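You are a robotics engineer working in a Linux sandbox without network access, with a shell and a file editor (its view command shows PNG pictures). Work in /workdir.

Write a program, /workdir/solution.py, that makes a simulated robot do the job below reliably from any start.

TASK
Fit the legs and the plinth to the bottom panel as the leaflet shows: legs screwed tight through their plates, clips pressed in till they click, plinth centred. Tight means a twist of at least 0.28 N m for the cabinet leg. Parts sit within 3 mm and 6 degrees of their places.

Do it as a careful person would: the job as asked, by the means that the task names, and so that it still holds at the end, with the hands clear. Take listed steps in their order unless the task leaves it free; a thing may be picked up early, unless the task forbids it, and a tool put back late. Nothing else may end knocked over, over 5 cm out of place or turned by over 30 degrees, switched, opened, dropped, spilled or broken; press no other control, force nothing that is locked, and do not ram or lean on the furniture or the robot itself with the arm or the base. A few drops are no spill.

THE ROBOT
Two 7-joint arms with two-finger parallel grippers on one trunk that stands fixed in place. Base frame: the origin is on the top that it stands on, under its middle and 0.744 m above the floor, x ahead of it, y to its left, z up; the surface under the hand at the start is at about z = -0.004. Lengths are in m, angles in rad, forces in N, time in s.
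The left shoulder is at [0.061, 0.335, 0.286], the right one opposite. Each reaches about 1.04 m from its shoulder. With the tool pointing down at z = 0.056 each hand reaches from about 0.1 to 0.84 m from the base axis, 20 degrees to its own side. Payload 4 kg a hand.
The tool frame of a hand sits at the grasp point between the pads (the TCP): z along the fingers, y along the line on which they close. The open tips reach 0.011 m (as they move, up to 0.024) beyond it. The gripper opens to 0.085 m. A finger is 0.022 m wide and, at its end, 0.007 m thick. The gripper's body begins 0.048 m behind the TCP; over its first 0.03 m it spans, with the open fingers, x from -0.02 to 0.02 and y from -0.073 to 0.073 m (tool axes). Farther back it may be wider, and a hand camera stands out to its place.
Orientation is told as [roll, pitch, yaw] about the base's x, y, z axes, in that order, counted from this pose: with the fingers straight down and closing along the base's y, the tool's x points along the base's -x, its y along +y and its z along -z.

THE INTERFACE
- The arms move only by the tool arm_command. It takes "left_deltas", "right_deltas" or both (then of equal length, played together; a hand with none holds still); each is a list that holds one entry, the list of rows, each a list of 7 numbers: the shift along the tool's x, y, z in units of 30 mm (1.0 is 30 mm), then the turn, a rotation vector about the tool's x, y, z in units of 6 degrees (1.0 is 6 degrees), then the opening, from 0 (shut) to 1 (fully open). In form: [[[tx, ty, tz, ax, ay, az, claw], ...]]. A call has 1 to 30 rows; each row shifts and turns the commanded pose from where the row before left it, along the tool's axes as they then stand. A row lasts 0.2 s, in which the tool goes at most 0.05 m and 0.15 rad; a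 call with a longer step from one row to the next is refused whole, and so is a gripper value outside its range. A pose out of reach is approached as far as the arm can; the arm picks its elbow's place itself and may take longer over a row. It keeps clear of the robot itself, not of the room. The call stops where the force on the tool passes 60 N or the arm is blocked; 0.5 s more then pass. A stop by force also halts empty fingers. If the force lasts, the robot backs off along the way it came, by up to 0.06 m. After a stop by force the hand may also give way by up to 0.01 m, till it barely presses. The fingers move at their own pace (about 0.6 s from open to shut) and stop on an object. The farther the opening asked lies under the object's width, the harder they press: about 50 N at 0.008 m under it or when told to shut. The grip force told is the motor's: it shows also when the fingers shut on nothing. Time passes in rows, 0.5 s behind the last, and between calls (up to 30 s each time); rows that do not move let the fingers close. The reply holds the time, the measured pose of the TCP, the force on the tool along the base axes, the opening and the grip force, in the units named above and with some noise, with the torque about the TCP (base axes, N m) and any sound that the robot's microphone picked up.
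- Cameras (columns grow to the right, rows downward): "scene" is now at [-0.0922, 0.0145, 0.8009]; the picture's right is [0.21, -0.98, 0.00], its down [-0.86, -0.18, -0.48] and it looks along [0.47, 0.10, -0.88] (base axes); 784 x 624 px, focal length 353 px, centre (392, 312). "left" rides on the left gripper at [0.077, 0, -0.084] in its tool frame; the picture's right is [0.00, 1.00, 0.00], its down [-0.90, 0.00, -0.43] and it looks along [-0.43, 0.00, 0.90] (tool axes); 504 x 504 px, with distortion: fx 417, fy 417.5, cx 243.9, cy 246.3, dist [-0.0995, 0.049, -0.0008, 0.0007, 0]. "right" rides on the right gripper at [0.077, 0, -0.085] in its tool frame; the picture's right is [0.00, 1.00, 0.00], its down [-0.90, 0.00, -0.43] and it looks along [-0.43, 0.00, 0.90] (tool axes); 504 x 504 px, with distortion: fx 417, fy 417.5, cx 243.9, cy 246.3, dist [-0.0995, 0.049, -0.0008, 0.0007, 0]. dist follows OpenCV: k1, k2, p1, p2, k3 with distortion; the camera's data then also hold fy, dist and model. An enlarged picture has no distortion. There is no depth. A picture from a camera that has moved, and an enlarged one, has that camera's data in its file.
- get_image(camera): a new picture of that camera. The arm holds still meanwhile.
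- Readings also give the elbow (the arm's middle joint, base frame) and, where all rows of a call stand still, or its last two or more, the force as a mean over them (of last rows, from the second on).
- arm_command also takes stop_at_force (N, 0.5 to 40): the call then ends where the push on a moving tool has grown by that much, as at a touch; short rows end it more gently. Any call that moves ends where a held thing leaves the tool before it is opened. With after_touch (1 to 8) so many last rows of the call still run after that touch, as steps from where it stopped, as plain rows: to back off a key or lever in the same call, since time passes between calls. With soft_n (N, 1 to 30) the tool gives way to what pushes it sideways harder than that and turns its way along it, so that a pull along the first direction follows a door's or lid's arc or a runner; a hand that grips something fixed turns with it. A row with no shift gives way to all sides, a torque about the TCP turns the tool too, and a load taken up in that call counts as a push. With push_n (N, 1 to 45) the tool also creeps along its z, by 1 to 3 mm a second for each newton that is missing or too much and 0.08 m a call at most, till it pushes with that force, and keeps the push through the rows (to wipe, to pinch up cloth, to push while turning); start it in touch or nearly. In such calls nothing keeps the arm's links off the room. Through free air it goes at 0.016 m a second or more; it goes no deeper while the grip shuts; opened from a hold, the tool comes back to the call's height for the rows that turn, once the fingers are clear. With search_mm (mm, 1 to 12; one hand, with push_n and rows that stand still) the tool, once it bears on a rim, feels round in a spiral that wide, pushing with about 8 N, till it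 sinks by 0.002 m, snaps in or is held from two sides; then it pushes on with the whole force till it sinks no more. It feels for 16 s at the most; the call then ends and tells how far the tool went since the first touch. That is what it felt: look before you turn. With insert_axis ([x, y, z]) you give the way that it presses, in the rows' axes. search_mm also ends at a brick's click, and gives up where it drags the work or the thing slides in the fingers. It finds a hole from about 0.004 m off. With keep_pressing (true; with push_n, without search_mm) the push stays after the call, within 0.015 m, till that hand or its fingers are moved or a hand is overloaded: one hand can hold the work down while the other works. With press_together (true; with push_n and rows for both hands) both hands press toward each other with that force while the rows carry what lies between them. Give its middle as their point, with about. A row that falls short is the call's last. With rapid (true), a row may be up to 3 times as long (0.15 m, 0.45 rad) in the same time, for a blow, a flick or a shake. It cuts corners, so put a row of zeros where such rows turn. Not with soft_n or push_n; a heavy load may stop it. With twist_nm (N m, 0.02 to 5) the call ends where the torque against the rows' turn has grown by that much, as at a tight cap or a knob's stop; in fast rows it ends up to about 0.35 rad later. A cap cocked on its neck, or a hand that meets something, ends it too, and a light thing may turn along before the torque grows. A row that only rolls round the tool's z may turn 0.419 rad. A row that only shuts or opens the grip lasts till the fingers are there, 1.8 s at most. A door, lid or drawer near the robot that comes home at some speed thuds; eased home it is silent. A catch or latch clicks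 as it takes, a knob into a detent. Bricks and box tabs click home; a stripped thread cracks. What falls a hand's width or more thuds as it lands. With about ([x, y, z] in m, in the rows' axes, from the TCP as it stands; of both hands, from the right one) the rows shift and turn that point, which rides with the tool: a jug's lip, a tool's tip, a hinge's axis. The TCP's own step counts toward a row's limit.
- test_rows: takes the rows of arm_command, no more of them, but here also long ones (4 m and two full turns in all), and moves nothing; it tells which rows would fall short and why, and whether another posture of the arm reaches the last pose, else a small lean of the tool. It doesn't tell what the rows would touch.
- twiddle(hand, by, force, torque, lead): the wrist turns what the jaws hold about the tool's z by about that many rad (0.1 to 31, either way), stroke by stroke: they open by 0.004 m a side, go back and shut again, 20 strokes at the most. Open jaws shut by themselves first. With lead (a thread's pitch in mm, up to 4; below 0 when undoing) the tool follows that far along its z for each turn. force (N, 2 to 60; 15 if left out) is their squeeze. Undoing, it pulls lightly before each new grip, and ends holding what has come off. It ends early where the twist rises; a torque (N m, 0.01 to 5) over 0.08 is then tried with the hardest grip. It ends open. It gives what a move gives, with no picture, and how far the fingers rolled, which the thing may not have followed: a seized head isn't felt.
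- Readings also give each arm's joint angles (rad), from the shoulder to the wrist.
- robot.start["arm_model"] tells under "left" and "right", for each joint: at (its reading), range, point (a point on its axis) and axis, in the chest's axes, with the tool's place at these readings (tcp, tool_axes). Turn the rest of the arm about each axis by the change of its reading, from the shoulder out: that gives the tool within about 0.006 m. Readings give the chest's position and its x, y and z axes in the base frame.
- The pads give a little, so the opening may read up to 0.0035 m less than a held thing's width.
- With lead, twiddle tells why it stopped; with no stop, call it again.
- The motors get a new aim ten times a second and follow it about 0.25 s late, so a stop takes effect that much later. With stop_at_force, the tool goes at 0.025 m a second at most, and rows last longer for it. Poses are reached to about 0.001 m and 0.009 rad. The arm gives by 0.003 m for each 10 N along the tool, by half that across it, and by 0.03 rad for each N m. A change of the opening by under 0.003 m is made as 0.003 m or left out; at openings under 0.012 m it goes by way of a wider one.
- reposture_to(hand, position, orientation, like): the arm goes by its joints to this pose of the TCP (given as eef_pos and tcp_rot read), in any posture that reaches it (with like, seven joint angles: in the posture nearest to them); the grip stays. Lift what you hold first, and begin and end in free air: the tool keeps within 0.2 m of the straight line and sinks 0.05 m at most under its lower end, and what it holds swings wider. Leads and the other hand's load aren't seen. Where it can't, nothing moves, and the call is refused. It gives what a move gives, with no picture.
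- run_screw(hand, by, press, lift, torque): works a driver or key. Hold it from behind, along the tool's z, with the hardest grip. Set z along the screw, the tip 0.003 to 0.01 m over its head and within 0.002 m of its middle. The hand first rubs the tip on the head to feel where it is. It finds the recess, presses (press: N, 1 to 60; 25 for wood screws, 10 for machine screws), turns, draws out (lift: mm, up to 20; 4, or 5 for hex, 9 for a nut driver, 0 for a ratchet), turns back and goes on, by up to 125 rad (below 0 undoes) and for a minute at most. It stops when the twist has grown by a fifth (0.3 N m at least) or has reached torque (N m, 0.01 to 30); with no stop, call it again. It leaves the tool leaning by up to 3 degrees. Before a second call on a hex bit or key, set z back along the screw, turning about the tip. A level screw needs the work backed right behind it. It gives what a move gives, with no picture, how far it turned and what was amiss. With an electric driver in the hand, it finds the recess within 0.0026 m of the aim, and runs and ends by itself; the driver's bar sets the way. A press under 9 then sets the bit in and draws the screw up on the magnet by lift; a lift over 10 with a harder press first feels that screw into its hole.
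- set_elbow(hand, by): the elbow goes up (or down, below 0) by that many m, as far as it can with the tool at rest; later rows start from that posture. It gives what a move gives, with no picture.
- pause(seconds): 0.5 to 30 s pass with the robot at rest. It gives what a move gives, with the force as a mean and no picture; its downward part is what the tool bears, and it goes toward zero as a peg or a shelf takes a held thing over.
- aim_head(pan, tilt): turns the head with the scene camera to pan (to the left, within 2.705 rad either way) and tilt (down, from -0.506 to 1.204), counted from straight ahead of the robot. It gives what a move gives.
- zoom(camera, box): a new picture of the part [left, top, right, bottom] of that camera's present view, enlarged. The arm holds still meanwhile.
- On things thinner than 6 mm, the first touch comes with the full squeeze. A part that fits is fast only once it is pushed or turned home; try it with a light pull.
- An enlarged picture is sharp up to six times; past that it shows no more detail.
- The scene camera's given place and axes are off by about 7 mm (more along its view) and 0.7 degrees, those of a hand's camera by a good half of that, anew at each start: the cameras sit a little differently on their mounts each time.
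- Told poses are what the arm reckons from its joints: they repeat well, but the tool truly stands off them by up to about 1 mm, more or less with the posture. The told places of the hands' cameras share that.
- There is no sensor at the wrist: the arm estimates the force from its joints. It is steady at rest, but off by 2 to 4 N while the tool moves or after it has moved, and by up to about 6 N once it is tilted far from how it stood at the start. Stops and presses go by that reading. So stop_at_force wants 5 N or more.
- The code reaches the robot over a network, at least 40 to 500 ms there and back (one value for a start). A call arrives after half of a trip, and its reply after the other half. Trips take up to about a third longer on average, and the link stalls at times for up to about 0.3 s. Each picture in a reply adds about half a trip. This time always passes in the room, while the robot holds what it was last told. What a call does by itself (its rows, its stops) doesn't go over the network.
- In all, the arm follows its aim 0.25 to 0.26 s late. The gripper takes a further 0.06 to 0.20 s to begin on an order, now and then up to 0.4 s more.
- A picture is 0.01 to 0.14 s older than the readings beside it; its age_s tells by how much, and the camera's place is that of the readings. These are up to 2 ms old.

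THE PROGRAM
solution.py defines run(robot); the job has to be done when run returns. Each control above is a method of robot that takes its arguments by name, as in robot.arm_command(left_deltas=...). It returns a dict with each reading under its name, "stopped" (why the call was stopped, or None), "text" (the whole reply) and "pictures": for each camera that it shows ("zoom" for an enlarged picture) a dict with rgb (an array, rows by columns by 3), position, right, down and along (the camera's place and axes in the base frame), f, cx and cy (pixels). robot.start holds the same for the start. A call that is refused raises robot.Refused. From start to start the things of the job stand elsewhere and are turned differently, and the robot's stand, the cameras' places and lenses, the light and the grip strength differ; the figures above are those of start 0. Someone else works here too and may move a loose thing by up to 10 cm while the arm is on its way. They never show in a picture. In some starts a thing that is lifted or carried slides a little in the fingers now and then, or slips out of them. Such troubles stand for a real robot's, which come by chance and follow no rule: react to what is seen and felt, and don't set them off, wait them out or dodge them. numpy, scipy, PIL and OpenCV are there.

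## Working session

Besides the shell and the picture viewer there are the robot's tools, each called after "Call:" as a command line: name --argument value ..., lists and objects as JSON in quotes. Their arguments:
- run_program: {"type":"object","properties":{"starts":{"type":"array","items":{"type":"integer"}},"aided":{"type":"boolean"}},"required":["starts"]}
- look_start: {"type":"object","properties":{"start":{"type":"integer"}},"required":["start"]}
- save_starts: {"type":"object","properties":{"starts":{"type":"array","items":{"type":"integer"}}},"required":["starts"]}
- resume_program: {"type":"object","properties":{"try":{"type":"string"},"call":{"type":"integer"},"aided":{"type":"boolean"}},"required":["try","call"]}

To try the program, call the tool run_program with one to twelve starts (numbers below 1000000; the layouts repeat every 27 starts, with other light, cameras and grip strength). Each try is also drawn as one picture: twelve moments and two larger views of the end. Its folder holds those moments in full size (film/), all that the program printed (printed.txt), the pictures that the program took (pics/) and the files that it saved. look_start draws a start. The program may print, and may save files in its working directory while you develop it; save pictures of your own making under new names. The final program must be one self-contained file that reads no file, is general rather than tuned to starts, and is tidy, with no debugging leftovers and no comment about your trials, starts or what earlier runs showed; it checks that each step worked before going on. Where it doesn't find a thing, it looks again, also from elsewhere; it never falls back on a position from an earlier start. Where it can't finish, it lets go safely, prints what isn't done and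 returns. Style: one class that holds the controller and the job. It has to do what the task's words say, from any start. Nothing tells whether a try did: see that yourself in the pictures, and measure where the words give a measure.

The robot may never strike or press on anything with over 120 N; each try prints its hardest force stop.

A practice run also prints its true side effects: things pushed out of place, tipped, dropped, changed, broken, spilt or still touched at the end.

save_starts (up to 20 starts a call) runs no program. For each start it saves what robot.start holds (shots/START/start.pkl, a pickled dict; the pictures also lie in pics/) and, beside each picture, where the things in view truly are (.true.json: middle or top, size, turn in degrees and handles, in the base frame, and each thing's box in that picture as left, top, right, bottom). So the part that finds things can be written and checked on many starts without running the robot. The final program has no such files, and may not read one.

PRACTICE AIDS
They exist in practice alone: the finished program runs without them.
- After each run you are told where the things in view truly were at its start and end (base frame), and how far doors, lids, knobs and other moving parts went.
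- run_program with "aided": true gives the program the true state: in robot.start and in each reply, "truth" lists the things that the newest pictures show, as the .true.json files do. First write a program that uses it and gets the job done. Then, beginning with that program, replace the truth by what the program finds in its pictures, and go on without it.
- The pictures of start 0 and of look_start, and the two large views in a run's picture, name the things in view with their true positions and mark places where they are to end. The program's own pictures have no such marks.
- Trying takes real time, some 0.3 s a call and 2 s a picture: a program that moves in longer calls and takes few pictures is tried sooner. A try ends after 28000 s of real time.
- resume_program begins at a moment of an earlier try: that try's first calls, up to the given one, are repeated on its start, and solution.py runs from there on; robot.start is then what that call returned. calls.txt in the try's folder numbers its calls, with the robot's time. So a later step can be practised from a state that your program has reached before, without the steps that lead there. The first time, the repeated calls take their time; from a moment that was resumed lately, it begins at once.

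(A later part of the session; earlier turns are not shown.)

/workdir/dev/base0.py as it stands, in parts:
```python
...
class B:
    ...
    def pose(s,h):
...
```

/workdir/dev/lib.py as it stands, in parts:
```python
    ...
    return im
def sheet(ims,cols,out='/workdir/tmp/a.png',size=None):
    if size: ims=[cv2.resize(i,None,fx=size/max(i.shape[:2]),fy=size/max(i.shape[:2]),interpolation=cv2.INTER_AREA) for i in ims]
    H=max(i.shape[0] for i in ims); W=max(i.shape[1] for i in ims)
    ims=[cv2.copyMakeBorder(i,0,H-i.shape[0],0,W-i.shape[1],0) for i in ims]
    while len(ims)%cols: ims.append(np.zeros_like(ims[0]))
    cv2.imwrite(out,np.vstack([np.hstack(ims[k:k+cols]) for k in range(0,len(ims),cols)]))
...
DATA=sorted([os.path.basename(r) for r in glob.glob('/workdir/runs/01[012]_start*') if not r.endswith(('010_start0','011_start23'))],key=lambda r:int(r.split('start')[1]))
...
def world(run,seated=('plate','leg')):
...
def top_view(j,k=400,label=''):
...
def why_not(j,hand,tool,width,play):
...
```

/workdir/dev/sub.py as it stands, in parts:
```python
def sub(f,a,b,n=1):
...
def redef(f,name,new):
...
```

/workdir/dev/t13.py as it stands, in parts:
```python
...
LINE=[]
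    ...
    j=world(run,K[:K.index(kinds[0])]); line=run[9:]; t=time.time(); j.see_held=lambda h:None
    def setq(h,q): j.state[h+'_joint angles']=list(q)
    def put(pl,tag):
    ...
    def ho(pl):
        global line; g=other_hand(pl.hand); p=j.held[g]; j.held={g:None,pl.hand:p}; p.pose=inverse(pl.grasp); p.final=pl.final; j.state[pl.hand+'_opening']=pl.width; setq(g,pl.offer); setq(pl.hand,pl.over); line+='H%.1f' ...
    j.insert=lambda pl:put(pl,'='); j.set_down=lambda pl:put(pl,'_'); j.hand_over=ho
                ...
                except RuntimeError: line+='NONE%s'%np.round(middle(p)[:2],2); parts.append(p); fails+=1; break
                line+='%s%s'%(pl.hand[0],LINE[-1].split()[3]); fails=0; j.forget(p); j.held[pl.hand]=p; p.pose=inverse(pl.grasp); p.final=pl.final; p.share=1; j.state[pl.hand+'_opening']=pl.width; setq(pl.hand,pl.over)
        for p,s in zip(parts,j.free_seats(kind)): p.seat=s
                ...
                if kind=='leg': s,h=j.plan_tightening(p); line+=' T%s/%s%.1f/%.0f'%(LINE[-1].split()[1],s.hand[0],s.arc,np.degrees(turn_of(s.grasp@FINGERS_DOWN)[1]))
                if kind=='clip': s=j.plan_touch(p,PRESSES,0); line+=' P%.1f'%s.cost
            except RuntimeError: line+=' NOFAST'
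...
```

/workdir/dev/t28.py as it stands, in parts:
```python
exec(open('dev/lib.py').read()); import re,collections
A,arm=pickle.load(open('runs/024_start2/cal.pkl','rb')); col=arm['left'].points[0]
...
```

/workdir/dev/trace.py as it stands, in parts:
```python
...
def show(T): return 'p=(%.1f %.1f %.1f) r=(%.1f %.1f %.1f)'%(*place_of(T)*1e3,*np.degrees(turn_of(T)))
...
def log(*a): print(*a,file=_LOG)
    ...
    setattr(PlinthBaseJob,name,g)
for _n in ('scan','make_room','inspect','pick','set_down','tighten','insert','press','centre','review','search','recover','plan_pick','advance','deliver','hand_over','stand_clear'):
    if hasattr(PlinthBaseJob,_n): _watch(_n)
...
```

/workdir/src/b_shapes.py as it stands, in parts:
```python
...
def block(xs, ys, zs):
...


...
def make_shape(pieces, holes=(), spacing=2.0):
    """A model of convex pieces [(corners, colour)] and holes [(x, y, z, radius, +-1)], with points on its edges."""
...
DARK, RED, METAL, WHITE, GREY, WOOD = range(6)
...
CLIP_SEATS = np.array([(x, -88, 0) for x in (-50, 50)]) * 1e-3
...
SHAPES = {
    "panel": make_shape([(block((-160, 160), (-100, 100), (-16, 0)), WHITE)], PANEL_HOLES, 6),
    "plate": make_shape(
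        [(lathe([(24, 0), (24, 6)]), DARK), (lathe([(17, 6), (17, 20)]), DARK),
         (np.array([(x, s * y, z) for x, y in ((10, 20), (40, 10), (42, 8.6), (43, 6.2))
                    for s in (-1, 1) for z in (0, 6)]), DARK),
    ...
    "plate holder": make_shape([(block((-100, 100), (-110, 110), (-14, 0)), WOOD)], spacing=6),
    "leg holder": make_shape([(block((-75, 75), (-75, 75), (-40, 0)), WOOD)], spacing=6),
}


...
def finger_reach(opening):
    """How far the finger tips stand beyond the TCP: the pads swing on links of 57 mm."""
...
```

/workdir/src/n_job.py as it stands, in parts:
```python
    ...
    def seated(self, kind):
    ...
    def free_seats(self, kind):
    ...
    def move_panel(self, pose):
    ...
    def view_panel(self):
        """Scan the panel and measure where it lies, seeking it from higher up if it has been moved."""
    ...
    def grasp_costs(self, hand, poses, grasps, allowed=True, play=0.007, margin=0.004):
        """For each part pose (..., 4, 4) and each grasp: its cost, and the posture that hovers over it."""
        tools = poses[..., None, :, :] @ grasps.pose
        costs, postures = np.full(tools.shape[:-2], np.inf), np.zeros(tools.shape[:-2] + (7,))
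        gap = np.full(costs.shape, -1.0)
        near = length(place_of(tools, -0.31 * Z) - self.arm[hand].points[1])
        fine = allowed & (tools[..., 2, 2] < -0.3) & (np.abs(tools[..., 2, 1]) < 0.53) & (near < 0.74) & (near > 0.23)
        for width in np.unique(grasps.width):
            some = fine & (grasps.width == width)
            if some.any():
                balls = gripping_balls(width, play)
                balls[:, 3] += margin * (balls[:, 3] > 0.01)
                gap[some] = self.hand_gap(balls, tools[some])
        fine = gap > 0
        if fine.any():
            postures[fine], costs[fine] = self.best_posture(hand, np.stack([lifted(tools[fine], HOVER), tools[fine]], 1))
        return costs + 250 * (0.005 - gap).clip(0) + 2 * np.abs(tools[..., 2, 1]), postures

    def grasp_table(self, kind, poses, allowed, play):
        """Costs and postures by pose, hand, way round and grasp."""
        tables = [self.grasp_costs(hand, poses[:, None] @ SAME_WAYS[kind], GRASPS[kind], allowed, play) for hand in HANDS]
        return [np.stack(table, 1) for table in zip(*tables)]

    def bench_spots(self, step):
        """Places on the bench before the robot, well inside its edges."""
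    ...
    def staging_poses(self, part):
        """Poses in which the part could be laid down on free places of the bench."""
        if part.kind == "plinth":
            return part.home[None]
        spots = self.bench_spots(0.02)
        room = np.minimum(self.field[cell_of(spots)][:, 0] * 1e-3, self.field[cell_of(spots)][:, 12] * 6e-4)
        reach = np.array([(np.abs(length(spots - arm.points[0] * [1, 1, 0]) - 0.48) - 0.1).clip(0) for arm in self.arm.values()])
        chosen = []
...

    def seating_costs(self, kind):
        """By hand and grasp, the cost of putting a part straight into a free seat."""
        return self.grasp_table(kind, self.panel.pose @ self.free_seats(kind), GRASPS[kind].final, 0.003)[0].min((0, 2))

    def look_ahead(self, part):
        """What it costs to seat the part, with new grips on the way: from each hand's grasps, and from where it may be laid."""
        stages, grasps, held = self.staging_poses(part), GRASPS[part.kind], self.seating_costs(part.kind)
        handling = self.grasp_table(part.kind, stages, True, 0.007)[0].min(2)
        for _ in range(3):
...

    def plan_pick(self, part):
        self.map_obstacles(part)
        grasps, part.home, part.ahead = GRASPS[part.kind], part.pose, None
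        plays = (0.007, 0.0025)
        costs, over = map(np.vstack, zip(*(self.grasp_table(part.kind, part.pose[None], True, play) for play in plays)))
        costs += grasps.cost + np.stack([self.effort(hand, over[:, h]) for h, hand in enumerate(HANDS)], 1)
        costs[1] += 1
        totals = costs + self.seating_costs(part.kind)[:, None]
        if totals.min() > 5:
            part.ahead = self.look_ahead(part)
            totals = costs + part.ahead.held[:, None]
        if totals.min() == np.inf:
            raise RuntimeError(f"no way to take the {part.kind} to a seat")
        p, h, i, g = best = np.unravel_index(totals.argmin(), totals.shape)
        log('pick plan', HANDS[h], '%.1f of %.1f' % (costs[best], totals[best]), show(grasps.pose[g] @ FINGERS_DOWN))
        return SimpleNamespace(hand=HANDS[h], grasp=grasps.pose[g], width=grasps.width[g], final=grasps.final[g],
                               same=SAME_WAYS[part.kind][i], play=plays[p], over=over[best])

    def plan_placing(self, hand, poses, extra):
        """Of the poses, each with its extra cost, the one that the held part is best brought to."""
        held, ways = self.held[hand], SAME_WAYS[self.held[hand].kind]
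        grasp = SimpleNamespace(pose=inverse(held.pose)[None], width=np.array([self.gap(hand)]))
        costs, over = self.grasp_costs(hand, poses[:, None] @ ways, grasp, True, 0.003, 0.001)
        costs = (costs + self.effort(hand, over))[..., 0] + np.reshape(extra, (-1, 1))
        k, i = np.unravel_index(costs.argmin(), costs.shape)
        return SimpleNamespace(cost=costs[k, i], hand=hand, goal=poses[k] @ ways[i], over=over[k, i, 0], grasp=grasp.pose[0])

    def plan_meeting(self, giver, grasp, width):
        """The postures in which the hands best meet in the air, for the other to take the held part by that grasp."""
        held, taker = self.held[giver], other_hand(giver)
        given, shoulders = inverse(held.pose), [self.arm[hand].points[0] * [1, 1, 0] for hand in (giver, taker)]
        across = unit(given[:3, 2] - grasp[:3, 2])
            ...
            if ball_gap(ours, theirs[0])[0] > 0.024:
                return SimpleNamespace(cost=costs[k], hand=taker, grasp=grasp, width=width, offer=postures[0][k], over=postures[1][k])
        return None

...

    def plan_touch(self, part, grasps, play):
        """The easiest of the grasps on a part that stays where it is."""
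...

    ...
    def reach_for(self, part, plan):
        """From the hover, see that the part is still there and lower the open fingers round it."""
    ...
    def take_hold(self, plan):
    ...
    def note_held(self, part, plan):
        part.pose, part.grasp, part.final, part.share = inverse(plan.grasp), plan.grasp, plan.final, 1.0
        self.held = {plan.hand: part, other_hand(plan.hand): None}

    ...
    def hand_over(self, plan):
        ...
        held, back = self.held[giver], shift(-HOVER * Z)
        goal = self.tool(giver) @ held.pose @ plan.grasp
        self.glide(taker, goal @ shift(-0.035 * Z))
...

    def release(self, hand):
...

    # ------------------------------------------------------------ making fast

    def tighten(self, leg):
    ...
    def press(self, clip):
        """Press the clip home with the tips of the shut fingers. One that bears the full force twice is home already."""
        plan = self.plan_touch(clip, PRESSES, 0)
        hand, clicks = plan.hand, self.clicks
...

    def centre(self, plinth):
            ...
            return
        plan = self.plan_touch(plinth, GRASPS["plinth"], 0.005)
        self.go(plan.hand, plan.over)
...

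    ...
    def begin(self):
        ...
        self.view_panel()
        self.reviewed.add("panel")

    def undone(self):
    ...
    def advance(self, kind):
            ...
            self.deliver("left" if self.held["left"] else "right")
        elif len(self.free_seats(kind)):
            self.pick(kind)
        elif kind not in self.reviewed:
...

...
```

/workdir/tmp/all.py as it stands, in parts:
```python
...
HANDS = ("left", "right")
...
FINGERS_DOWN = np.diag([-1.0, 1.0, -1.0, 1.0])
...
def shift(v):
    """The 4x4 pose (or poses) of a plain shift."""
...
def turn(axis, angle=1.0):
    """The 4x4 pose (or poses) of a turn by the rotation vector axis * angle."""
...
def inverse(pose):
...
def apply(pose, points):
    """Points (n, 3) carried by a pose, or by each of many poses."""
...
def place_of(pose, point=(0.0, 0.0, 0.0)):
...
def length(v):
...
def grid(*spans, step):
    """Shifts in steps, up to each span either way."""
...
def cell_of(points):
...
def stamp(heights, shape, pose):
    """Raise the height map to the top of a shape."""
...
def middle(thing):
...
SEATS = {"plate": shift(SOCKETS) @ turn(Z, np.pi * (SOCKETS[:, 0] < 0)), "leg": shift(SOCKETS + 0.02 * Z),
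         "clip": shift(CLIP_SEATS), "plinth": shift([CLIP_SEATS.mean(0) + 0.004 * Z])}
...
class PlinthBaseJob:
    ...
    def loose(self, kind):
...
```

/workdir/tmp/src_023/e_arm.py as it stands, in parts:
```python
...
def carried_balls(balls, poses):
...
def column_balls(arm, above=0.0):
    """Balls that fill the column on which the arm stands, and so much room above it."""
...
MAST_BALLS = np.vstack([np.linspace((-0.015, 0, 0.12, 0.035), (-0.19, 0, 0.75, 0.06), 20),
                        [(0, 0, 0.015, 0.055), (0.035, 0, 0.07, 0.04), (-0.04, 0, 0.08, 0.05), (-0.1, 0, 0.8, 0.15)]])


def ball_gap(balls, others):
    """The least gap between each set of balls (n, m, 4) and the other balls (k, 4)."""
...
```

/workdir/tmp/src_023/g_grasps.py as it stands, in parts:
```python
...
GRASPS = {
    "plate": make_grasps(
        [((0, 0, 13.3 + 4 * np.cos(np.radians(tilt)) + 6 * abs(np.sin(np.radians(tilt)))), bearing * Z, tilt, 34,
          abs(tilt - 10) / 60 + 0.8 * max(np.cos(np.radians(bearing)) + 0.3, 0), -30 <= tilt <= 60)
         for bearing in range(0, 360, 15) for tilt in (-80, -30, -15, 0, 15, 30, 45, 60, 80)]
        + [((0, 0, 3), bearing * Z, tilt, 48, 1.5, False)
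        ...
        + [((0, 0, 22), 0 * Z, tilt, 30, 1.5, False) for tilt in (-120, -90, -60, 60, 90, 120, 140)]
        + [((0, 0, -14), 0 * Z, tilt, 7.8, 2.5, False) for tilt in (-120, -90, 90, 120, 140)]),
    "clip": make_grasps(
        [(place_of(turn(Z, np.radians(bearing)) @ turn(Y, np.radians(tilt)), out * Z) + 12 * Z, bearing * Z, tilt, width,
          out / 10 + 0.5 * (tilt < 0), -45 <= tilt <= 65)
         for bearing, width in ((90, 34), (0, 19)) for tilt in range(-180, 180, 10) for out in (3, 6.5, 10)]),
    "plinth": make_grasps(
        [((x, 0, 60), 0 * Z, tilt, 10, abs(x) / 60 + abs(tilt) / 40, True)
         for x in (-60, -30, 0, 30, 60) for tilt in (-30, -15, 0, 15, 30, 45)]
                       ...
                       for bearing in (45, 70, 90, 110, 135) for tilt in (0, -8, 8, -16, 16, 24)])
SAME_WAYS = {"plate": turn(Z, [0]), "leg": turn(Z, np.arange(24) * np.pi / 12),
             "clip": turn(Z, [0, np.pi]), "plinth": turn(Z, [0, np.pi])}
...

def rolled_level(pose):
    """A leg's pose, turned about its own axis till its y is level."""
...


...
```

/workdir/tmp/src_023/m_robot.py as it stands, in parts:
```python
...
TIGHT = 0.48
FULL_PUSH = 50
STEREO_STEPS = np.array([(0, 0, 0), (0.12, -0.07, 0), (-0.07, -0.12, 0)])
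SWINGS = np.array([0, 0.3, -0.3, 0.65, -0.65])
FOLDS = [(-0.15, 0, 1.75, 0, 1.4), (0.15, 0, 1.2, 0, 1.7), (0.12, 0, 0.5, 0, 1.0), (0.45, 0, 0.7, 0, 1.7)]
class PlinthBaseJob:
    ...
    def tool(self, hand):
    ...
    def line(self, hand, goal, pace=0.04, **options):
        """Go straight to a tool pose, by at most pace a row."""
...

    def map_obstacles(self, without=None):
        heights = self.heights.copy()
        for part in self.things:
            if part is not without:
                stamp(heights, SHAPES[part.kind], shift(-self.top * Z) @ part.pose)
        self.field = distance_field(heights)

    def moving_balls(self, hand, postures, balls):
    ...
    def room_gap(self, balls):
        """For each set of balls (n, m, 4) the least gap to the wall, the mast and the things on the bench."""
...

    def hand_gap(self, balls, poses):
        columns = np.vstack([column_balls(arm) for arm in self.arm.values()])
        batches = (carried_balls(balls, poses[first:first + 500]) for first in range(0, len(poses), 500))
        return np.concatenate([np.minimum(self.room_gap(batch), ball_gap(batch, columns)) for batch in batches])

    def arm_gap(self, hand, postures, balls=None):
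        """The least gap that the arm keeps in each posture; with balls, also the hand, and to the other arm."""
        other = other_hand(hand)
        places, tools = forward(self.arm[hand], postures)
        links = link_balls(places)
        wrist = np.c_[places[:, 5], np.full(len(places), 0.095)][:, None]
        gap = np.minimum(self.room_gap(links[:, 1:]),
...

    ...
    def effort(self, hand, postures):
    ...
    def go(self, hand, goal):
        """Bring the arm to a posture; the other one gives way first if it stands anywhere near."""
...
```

```bash
cd /workdir && export OMP_NUM_THREADS=1; cat > tmp/ed.py <<'E'
exec(open('/workdir/dev/sub.py').read())
sub('e_arm.py','''def ball_gap(balls, others):''','''# The room round the fingers that the robot itself keeps free of its columns.
GUARD_BALLS = np.array([(0, y, -0.03, 0.047) for y in (-0.035, 0.035)])


def ball_gap(balls, others):''')
sub('e_arm.py','''(-0.1, 0, 0.8, 0.15)]])

''','''(-0.1, 0, 0.8, 0.15)]])''')
redef('m_robot.py','hand_gap','''
    def hand_gap(self, balls, poses):
        """For each tool pose, the least gap that the hand keeps to all that stands fixed."""
        columns, gaps = np.vstack([column_balls(arm) for arm in self.arm.values()]), []
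        for batch in np.array_split(poses, len(poses) // 500 + 1):
            placed, guard = carried_balls(balls, batch), carried_balls(GUARD_BALLS, batch)
            gaps.append(np.min([self.room_gap(placed), ball_gap(placed, columns), 2 * ball_gap(guard, columns)], 0))
        return np.concatenate(gaps)
''')
sub('m_robot.py','np.full(len(places), 0.095)','np.full(len(places), 0.07)')
sub('m_robot.py','''        heights = self.heights.copy()
        for part in self.things:
            if part is not without:
''','''        heights = self.heights.copy()
        for arm in self.arm.values():
            stamp(heights, SHAPES["column foot"], shift(arm.points[0] * [1, 1, 0]))
        for part in self.things:
            if not any(part is other for other in without):
''')
sub('m_robot.py','def map_obstacles(self, without=None):','def map_obstacles(self, *without):')
sub('b_shapes.py','''(-40, 0)), WOOD)], spacing=6),
''','''(-40, 0)), WOOD)], spacing=6),
    "column foot": make_shape([(block((-52, 52), (-52, 52), (0, 12)), DARK)], spacing=6),
''')
sub('g_grasps.py','''for tilt in (-120, -90, 90, 120, 140)]),''','''for tilt in (-120, -90, 90, 120, 140)]
        + [((0, -14.5, 32), 90 * X, 0, 64, 3, False), ((0, 14.5, 32), -90 * X, 0, 64, 3, False)]),''')
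sub('g_grasps.py','''for tilt in range(-180, 180, 10) for out in (3, 6.5, 10)]),''','''for tilt in range(-180, 180, 10) for out in (3, 6.5, 10)]
        + [(place_of(turn(X, np.radians(roll)) @ turn(Y, np.radians(tilt)), 3 * Z) + 8.5 * Z, roll * X, tilt, 31, 2, False)
           for roll in (-90, 90) for tilt in range(-90, 90, 15)]),''')
sub('g_grasps.py','''def rolled_level(pose):''','''def askew(grasps, vector):
    """The grasps, turned about the middle between the pads; a light part comes round as the fingers shut."""
    pads = shift(np.outer(finger_reach(grasps.width) - 0.009, Z))
    return SimpleNamespace(**{**vars(grasps), "pose": grasps.pose @ pads @ turn(vector) @ inverse(pads)})


def rolled_level(pose):''')
sub('g_grasps.py','''SAME_WAYS = {''','''# How a part may be approached: the play beside each finger, the hand's turn out of line, and the added cost.
APPROACHES = ([(0.007, 0 * X, 0), (0.0025, 0 * X, 1)]
              + [(0.005, vector, 6) for vector in grid(0.26, 0, 0.26, step=0.25) if vector.any()])
SAME_WAYS = {''')
redef('n_job.py','grasp_table','''
    def grasp_table(self, kind, poses, allowed, play):
        """The least cost, over the part's ways round, by pose, hand and grasp."""
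        poses = poses[:, None] @ SAME_WAYS[kind]
        return np.stack([self.grasp_costs(hand, poses, GRASPS[kind], allowed, play)[0].min(1) for hand in HANDS], 1)
''')
sub('n_job.py','GRASPS[kind].final, 0.003)[0].min((0, 2))','GRASPS[kind].final, 0.003).min(0)')
sub('n_job.py','stages, True, 0.007)[0].min(2)','stages, True, 0.007)')
redef('n_job.py','plan_pick','''
    def plan_pick(self, part):
        """The way to take the part that costs least, with all that follows till it is seated."""
        self.map_obstacles(part)
        grasps, ways, part.home, part.ahead = GRASPS[part.kind], SAME_WAYS[part.kind], part.pose, None

        def cheapest(onward, limit):
            best = None
            for (play, vector, extra), (h, hand) in itertools.product(APPROACHES, enumerate(HANDS)):
                if extra + (onward[h] + grasps.cost).min() >= limit:
                    continue
                turned = askew(grasps, vector)
                costs, over = self.grasp_costs(hand, part.pose @ ways, turned, onward[h] < limit, play)
                costs += grasps.cost + self.effort(hand, over) + extra + onward[h]
                i, g = np.unravel_index(costs.argmin(), costs.shape)
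                if costs[i, g] < limit:
                    limit = costs[i, g]
                    best = SimpleNamespace(hand=hand, grasp=turned.pose[g], settled=grasps.pose[g], width=grasps.width[g],
                                           final=grasps.final[g], same=ways[i], play=play, over=over[i, g])
                    best.note = (hand, '%.1f of %.1f' % (limit - onward[h, g], limit), 'w%.0f' % (grasps.width[g] * 1e3), vector, show(grasps.pose[g] @ FINGERS_DOWN))  # DEV
            return best

        plan = cheapest(self.seating_costs(part.kind), 5)
        if plan is None:
            part.ahead = self.look_ahead(part)
            plan = cheapest(part.ahead.held, np.inf)
        if plan is None:
            raise RuntimeError(f"no way to take the {part.kind} to a seat")
        log('pick plan', *plan.note)
        return plan
''')
sub('n_job.py','''part.share = inverse(plan.grasp), plan.grasp, plan.final, 1.0''','''part.share = inverse(plan.settled), plan.settled, plan.final, 1.0''')
sub('n_job.py','''                return SimpleNamespace(cost=costs[k], hand=taker, grasp=grasp, width=width, offer=postures[0][k], over=postures[1][k])''',
'''                return SimpleNamespace(cost=costs[k], hand=taker, settled=grasp, width=width,
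                                       offer=postures[0][k], over=postures[1][k])''')
sub('n_job.py','goal = self.tool(giver) @ held.pose @ plan.grasp','goal = self.tool(giver) @ held.pose @ plan.settled')
sub('n_job.py','''        spots = self.bench_spots(0.02)
''','''        spots = self.bench_spots(0.02)
        spots = spots[(np.abs((spots - middle(self.panel)) @ self.bench.along) < 0.47) & (spots[:, 0] > 0.08)]
''')
redef('n_job.py','plan_touch','''
    def plan_touch(self, parts, grasps, play, move=np.eye(4)):
        """The easiest of the grasps on one of the seated parts, which is then to stay or to make that move."""
        options = []
        for part, hand in itertools.product(parts, HANDS):
            self.map_obstacles(part)
            ways = SAME_WAYS[part.kind]
            costs, over = self.grasp_costs(hand, np.array([part.pose, move @ part.pose])[:, None] @ ways, grasps, True, play)
            costs = costs.mean(0) + grasps.cost + self.effort(hand, over[0])
            i, g = np.unravel_index(costs.argmin(), costs.shape)
            options.append(SimpleNamespace(cost=costs[i, g], hand=hand, part=part, grasp=grasps.pose[g],
                                           width=grasps.width[g], same=ways[i], play=play, over=over[0, i, g]))
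        self.map_obstacles()
        if min(option.cost for option in options) == np.inf:
            raise RuntimeError(f"the {parts[0].kind} is out of reach")
        return min(options, key=lambda option: option.cost)

    def working_room(self, panel):
        """For a pose of the panel, how far the clips' seats are from the nearest column of the robot."""
        columns = np.array([arm.points[0, :2] for arm in self.arm.values()] + [MAST_BALLS[0, :2]])
        return length(apply(panel, CLIP_SEATS)[..., None, :2] - columns).min((-1, -2))

    def plan_panel_shift(self):
        """A short slide of the panel over free bench that gives more room at the clips' seats, if there is one."""
        now, shape = self.panel.pose, SHAPES["panel"]
        steps = grid(0.0451, 0.0451, 0.0451, step=0.005)
        ways = np.array([now @ shift(share * steps * [1, 1, 0]) @ turn(Z, 5 * share * steps[:, 2]) for share in (0, 0.5, 1)])
        self.map_obstacles(self.panel, *self.seated("plate"))
        gaps = self.field[..., 0][cell_of(apply(ways, shape.edge[shape.edge[:, 2] < -0.015][::2]))]
        self.map_obstacles()
        free = (gaps >= gaps[0].clip(0, 12)).all((0, 2)) & (length(place_of(ways[2] - self.panel.home)) < 0.045)
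        gain = self.working_room(ways[2]).clip(0, CRAMPED + 0.025) - self.working_room(now) - 0.2 * length(steps)
        best = (gain * free).argmax()
        return ways[2, best] @ inverse(now) if gain[best] * free[best] > 0.006 else None
''')
sub('n_job.py','self.plan_touch(clip, ','self.plan_touch([clip], '); sub('n_job.py','self.plan_touch(plinth, ','self.plan_touch([plinth], ')
sub('n_job.py','''    # ------------------------------------------------------------ making fast
''','''    def shift_panel(self):
        """Slide the panel a little away from the robot, by a plate that sits in it."""
        self.panel.tries += 1
        move = self.plan_panel_shift()
        if move is None:
            return
        plan = self.plan_touch(self.seated("plate"), GRASPS["plate"], 0.005, move)
        self.go(plan.hand, plan.over)
        self.reach_for(plan.part, plan)
        self.take_hold(plan)
        start = self.tool(plan.hand)
        self.line(plan.hand, move @ start, 0.004, stop_at_force=18)
        self.move_panel(shift(place_of(self.tool(plan.hand) - move @ start) * [1, 1, 0]) @ move @ self.panel.pose)
        self.panel.share = 0
        self.release(plan.hand)
        self.view_panel()

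    # ------------------------------------------------------------ making fast
''')
sub('n_job.py','''        elif len(self.free_seats(kind)):
''','''        elif self.seated("plate") and self.panel.tries < 3 and self.working_room(self.panel.pose) < CRAMPED:
            self.shift_panel()
        elif len(self.free_seats(kind)):
''')
sub('n_job.py','''        self.reviewed.add("panel")
''','''        self.panel.home = self.panel.pose
        self.reviewed.add("panel")
''')
sub('m_robot.py','FULL_PUSH = 50\n','FULL_PUSH = 50\nCRAMPED = 0.14\n')
sub('/workdir/dev/trace.py',"'stand_clear'):","'stand_clear','shift_panel'):")
sub('/workdir/dev/t13.py',"j.plan_touch(p,","j.plan_touch([p],")
sub('/workdir/dev/t13.py',"inverse(pl.grasp)","inverse(pl.settled)",0)
sub('/workdir/dev/t13.py',"    def setq(h,q)","""    j.panel.home=j.panel.pose; j.panel.tries=0
    if j.working_room(j.panel.pose)<CRAMPED:
        k=world(run,['plate']); k.panel.home=k.panel.pose; m=k.plan_panel_shift()
        if m is not None: line+=' SHIFT %.3f>%.3f c%.1f'%(j.working_room(j.panel.pose),j.working_room(m@j.panel.pose),k.plan_touch(k.seated('plate'),GRASPS['plate'],0.005,m).cost); j.move_panel(m@j.panel.pose)
    def setq(h,q)""")
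sub('/workdir/dev/t13.py',"LINE[-1].split()[3]);","LINE[-1].split()[3]+LINE[-1].split()[6]);")
E
python3 tmp/ed.py; (python3 dev/t13.py clip,plinth 5 14 4 20 & python3 dev/t13.py clip,plinth 19 21 22 24; wait) 2>&1
```

```text
19 | r0.6w34H5.6=0.2/0 l8.7w31H5.7=0.6/10 P0.0 P0.0 | r0.2w10=0.4/0 5
4 | l0.5w34H5.8=0.5/0 l3.7w34H6.4=0.5/20 P0.4 P1.9 | r0.8w10=0.2/30 5
21 | l1.4w34=1.1/60 l3.3w31_9.4r0.8w34H5.5=0.1/10 P0.2 P0.9 | l0.1w10=0.1/0 3
5 SHIFT 0.081>0.131 c0.2 | l2.8w34H7.1=1.2/10 NONE[0.46 0.7 ] P3.0 P2.1 | r1.4w10=0.1/15 3
22 | l0.7w34H6.0=0.2/30 l0.5w34H6.0=0.2/10 P0.5 P1.6 | l0.5w10=0.1/15 4
14 | l2.3w31H5.5=0.5/10 l2.3w31H6.1=0.2/0 P0.0 P0.0 | r0.5w10=0.2/15 3
20 | l0.6w34_5.2r0.9w34=0.5/50 l0.6w34_5.2l0.8w34=0.9/50 P1.8 P0.1 | l0.2w10=0.3/0 2
24 SHIFT 0.134>0.165 c0.2 | l0.6w34H6.1=0.7/0 l1.2w34H6.2=0.6/20 P0.7 P2.1 | r0.4w10=0.1/15 5
```

```bash
cd /workdir && export OMP_NUM_THREADS=1; cat > dev/t29.py <<'E'
exec(open('dev/lib.py').read()); log=lambda *a:None
run=[r for r in DATA if r.endswith('start5')][0]
k=world(run,['plate']); k.panel.home=k.panel.pose; m=k.plan_panel_shift(); print(show(inverse(k.panel.pose)@m@k.panel.pose))
j=world(run); j.move_panel(m@j.panel.pose); G=GRASPS['clip']; cv2.imwrite('tmp/a.png',top_view(j,600))
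def rep():
    j.map_obstacles(); c=j.grasp_table('clip',j.panel.pose@j.free_seats('clip'),G.final,0.003)
    for k in range(len(c)):
        for h in range(2): print('   seat',k,HANDS[h],sorted({(int(G.width[g]*1e3),int((g%108)//3*10-180),int(g%3)) for g in np.flatnonzero(c[k,h]<9)}))
rep()
for p in j.loose('clip'):
    j.map_obstacles(p); c=j.grasp_table('clip',p.pose[None],True,0.0025)[0]; print(show(p.pose),[(HANDS[h],np.isfinite(c[h]).sum()) for h in range(2)]); a=j.look_ahead(p); print(np.round(place_of(a.stages[::12]),2),a.laid.reshape(4,-1).min(1))
E
python3 dev/t29.py | sed 's/), (/ /g; s/, /:/g'
```

```text
p=[-0. 40.  0.] r=[-0.    0.    8.59]
   seat 0 left []
   seat 0 right []
   seat 1 left []
   seat 1 right [(19:-10:0 19:-10:1 19:-10:2 19:10:0 19:10:1 19:10:2)]
p=[449.65 705.22   0.79] r=[82.07 45.71 44.55] [('left':np.int64(59) 'right':np.int64(0))]
[[ 0.3  -0.17  0.  ]
 [ 0.12 -0.13  0.  ]
 [ 0.6   0.37  0.  ]
 [ 0.08  0.17  0.  ]] [10.6655 10.6655 10.6655 11.4472]
p=[275.31 614.34   0.42] r=[62.33 77.33 79.24] [('left':np.int64(7) 'right':np.int64(0))]
[[ 0.3  -0.17  0.  ]
 [ 0.12 -0.13  0.  ]
 [ 0.6   0.37  0.  ]
 [ 0.08  0.17  0.  ]] [10.6655 10.6655 10.6655 11.4472]
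```

```bash
cd /workdir && export OMP_NUM_THREADS=1; cat >> dev/t29.py <<'E'
j.map_obstacles()
for k,seat in enumerate(j.panel.pose@SEATS['clip']):
  for hand in HANDS:
    for w in (0,108):
        print(k,hand,G.width[w],' | '.join(''.join(why_not(j,hand,seat@s@G.pose[w+(t+180)//10*3+2],G.width[w],0.003) for t in range(-60,71,10)) for s in SAME_WAYS['clip']))
print(np.round(place_of(j.panel.pose@SEATS['clip']),3),j.arm['left'].points[0],j.arm['right'].points[0])
E
python3 dev/t29.py | tail -10
```

```text
0 left 0.034 ttcccccttttttt | ttttttnccccccc
0 left 0.019 tttttnnccccttt | ttttccnntttttt
0 right 0.034 ttcccccttttttt | ttttttaccccccc
0 right 0.019 tttttfaccccttt | ttttccaftttttt
1 left 0.034 ttcccccttttttt | ttttttnccccccc
1 left 0.019 ttttccnntttttt | tttttnnccccttt
1 right 0.034 ttcccccttttttt | ttttttaccccccc
1 right 0.019 ttttcca0tttttt | ttttt1accccttt
[[0.186 0.366 0.007]
 [0.175 0.266 0.007]] [0.06   0.3299 0.1575] [ 0.06   -0.3301  0.1575]
```

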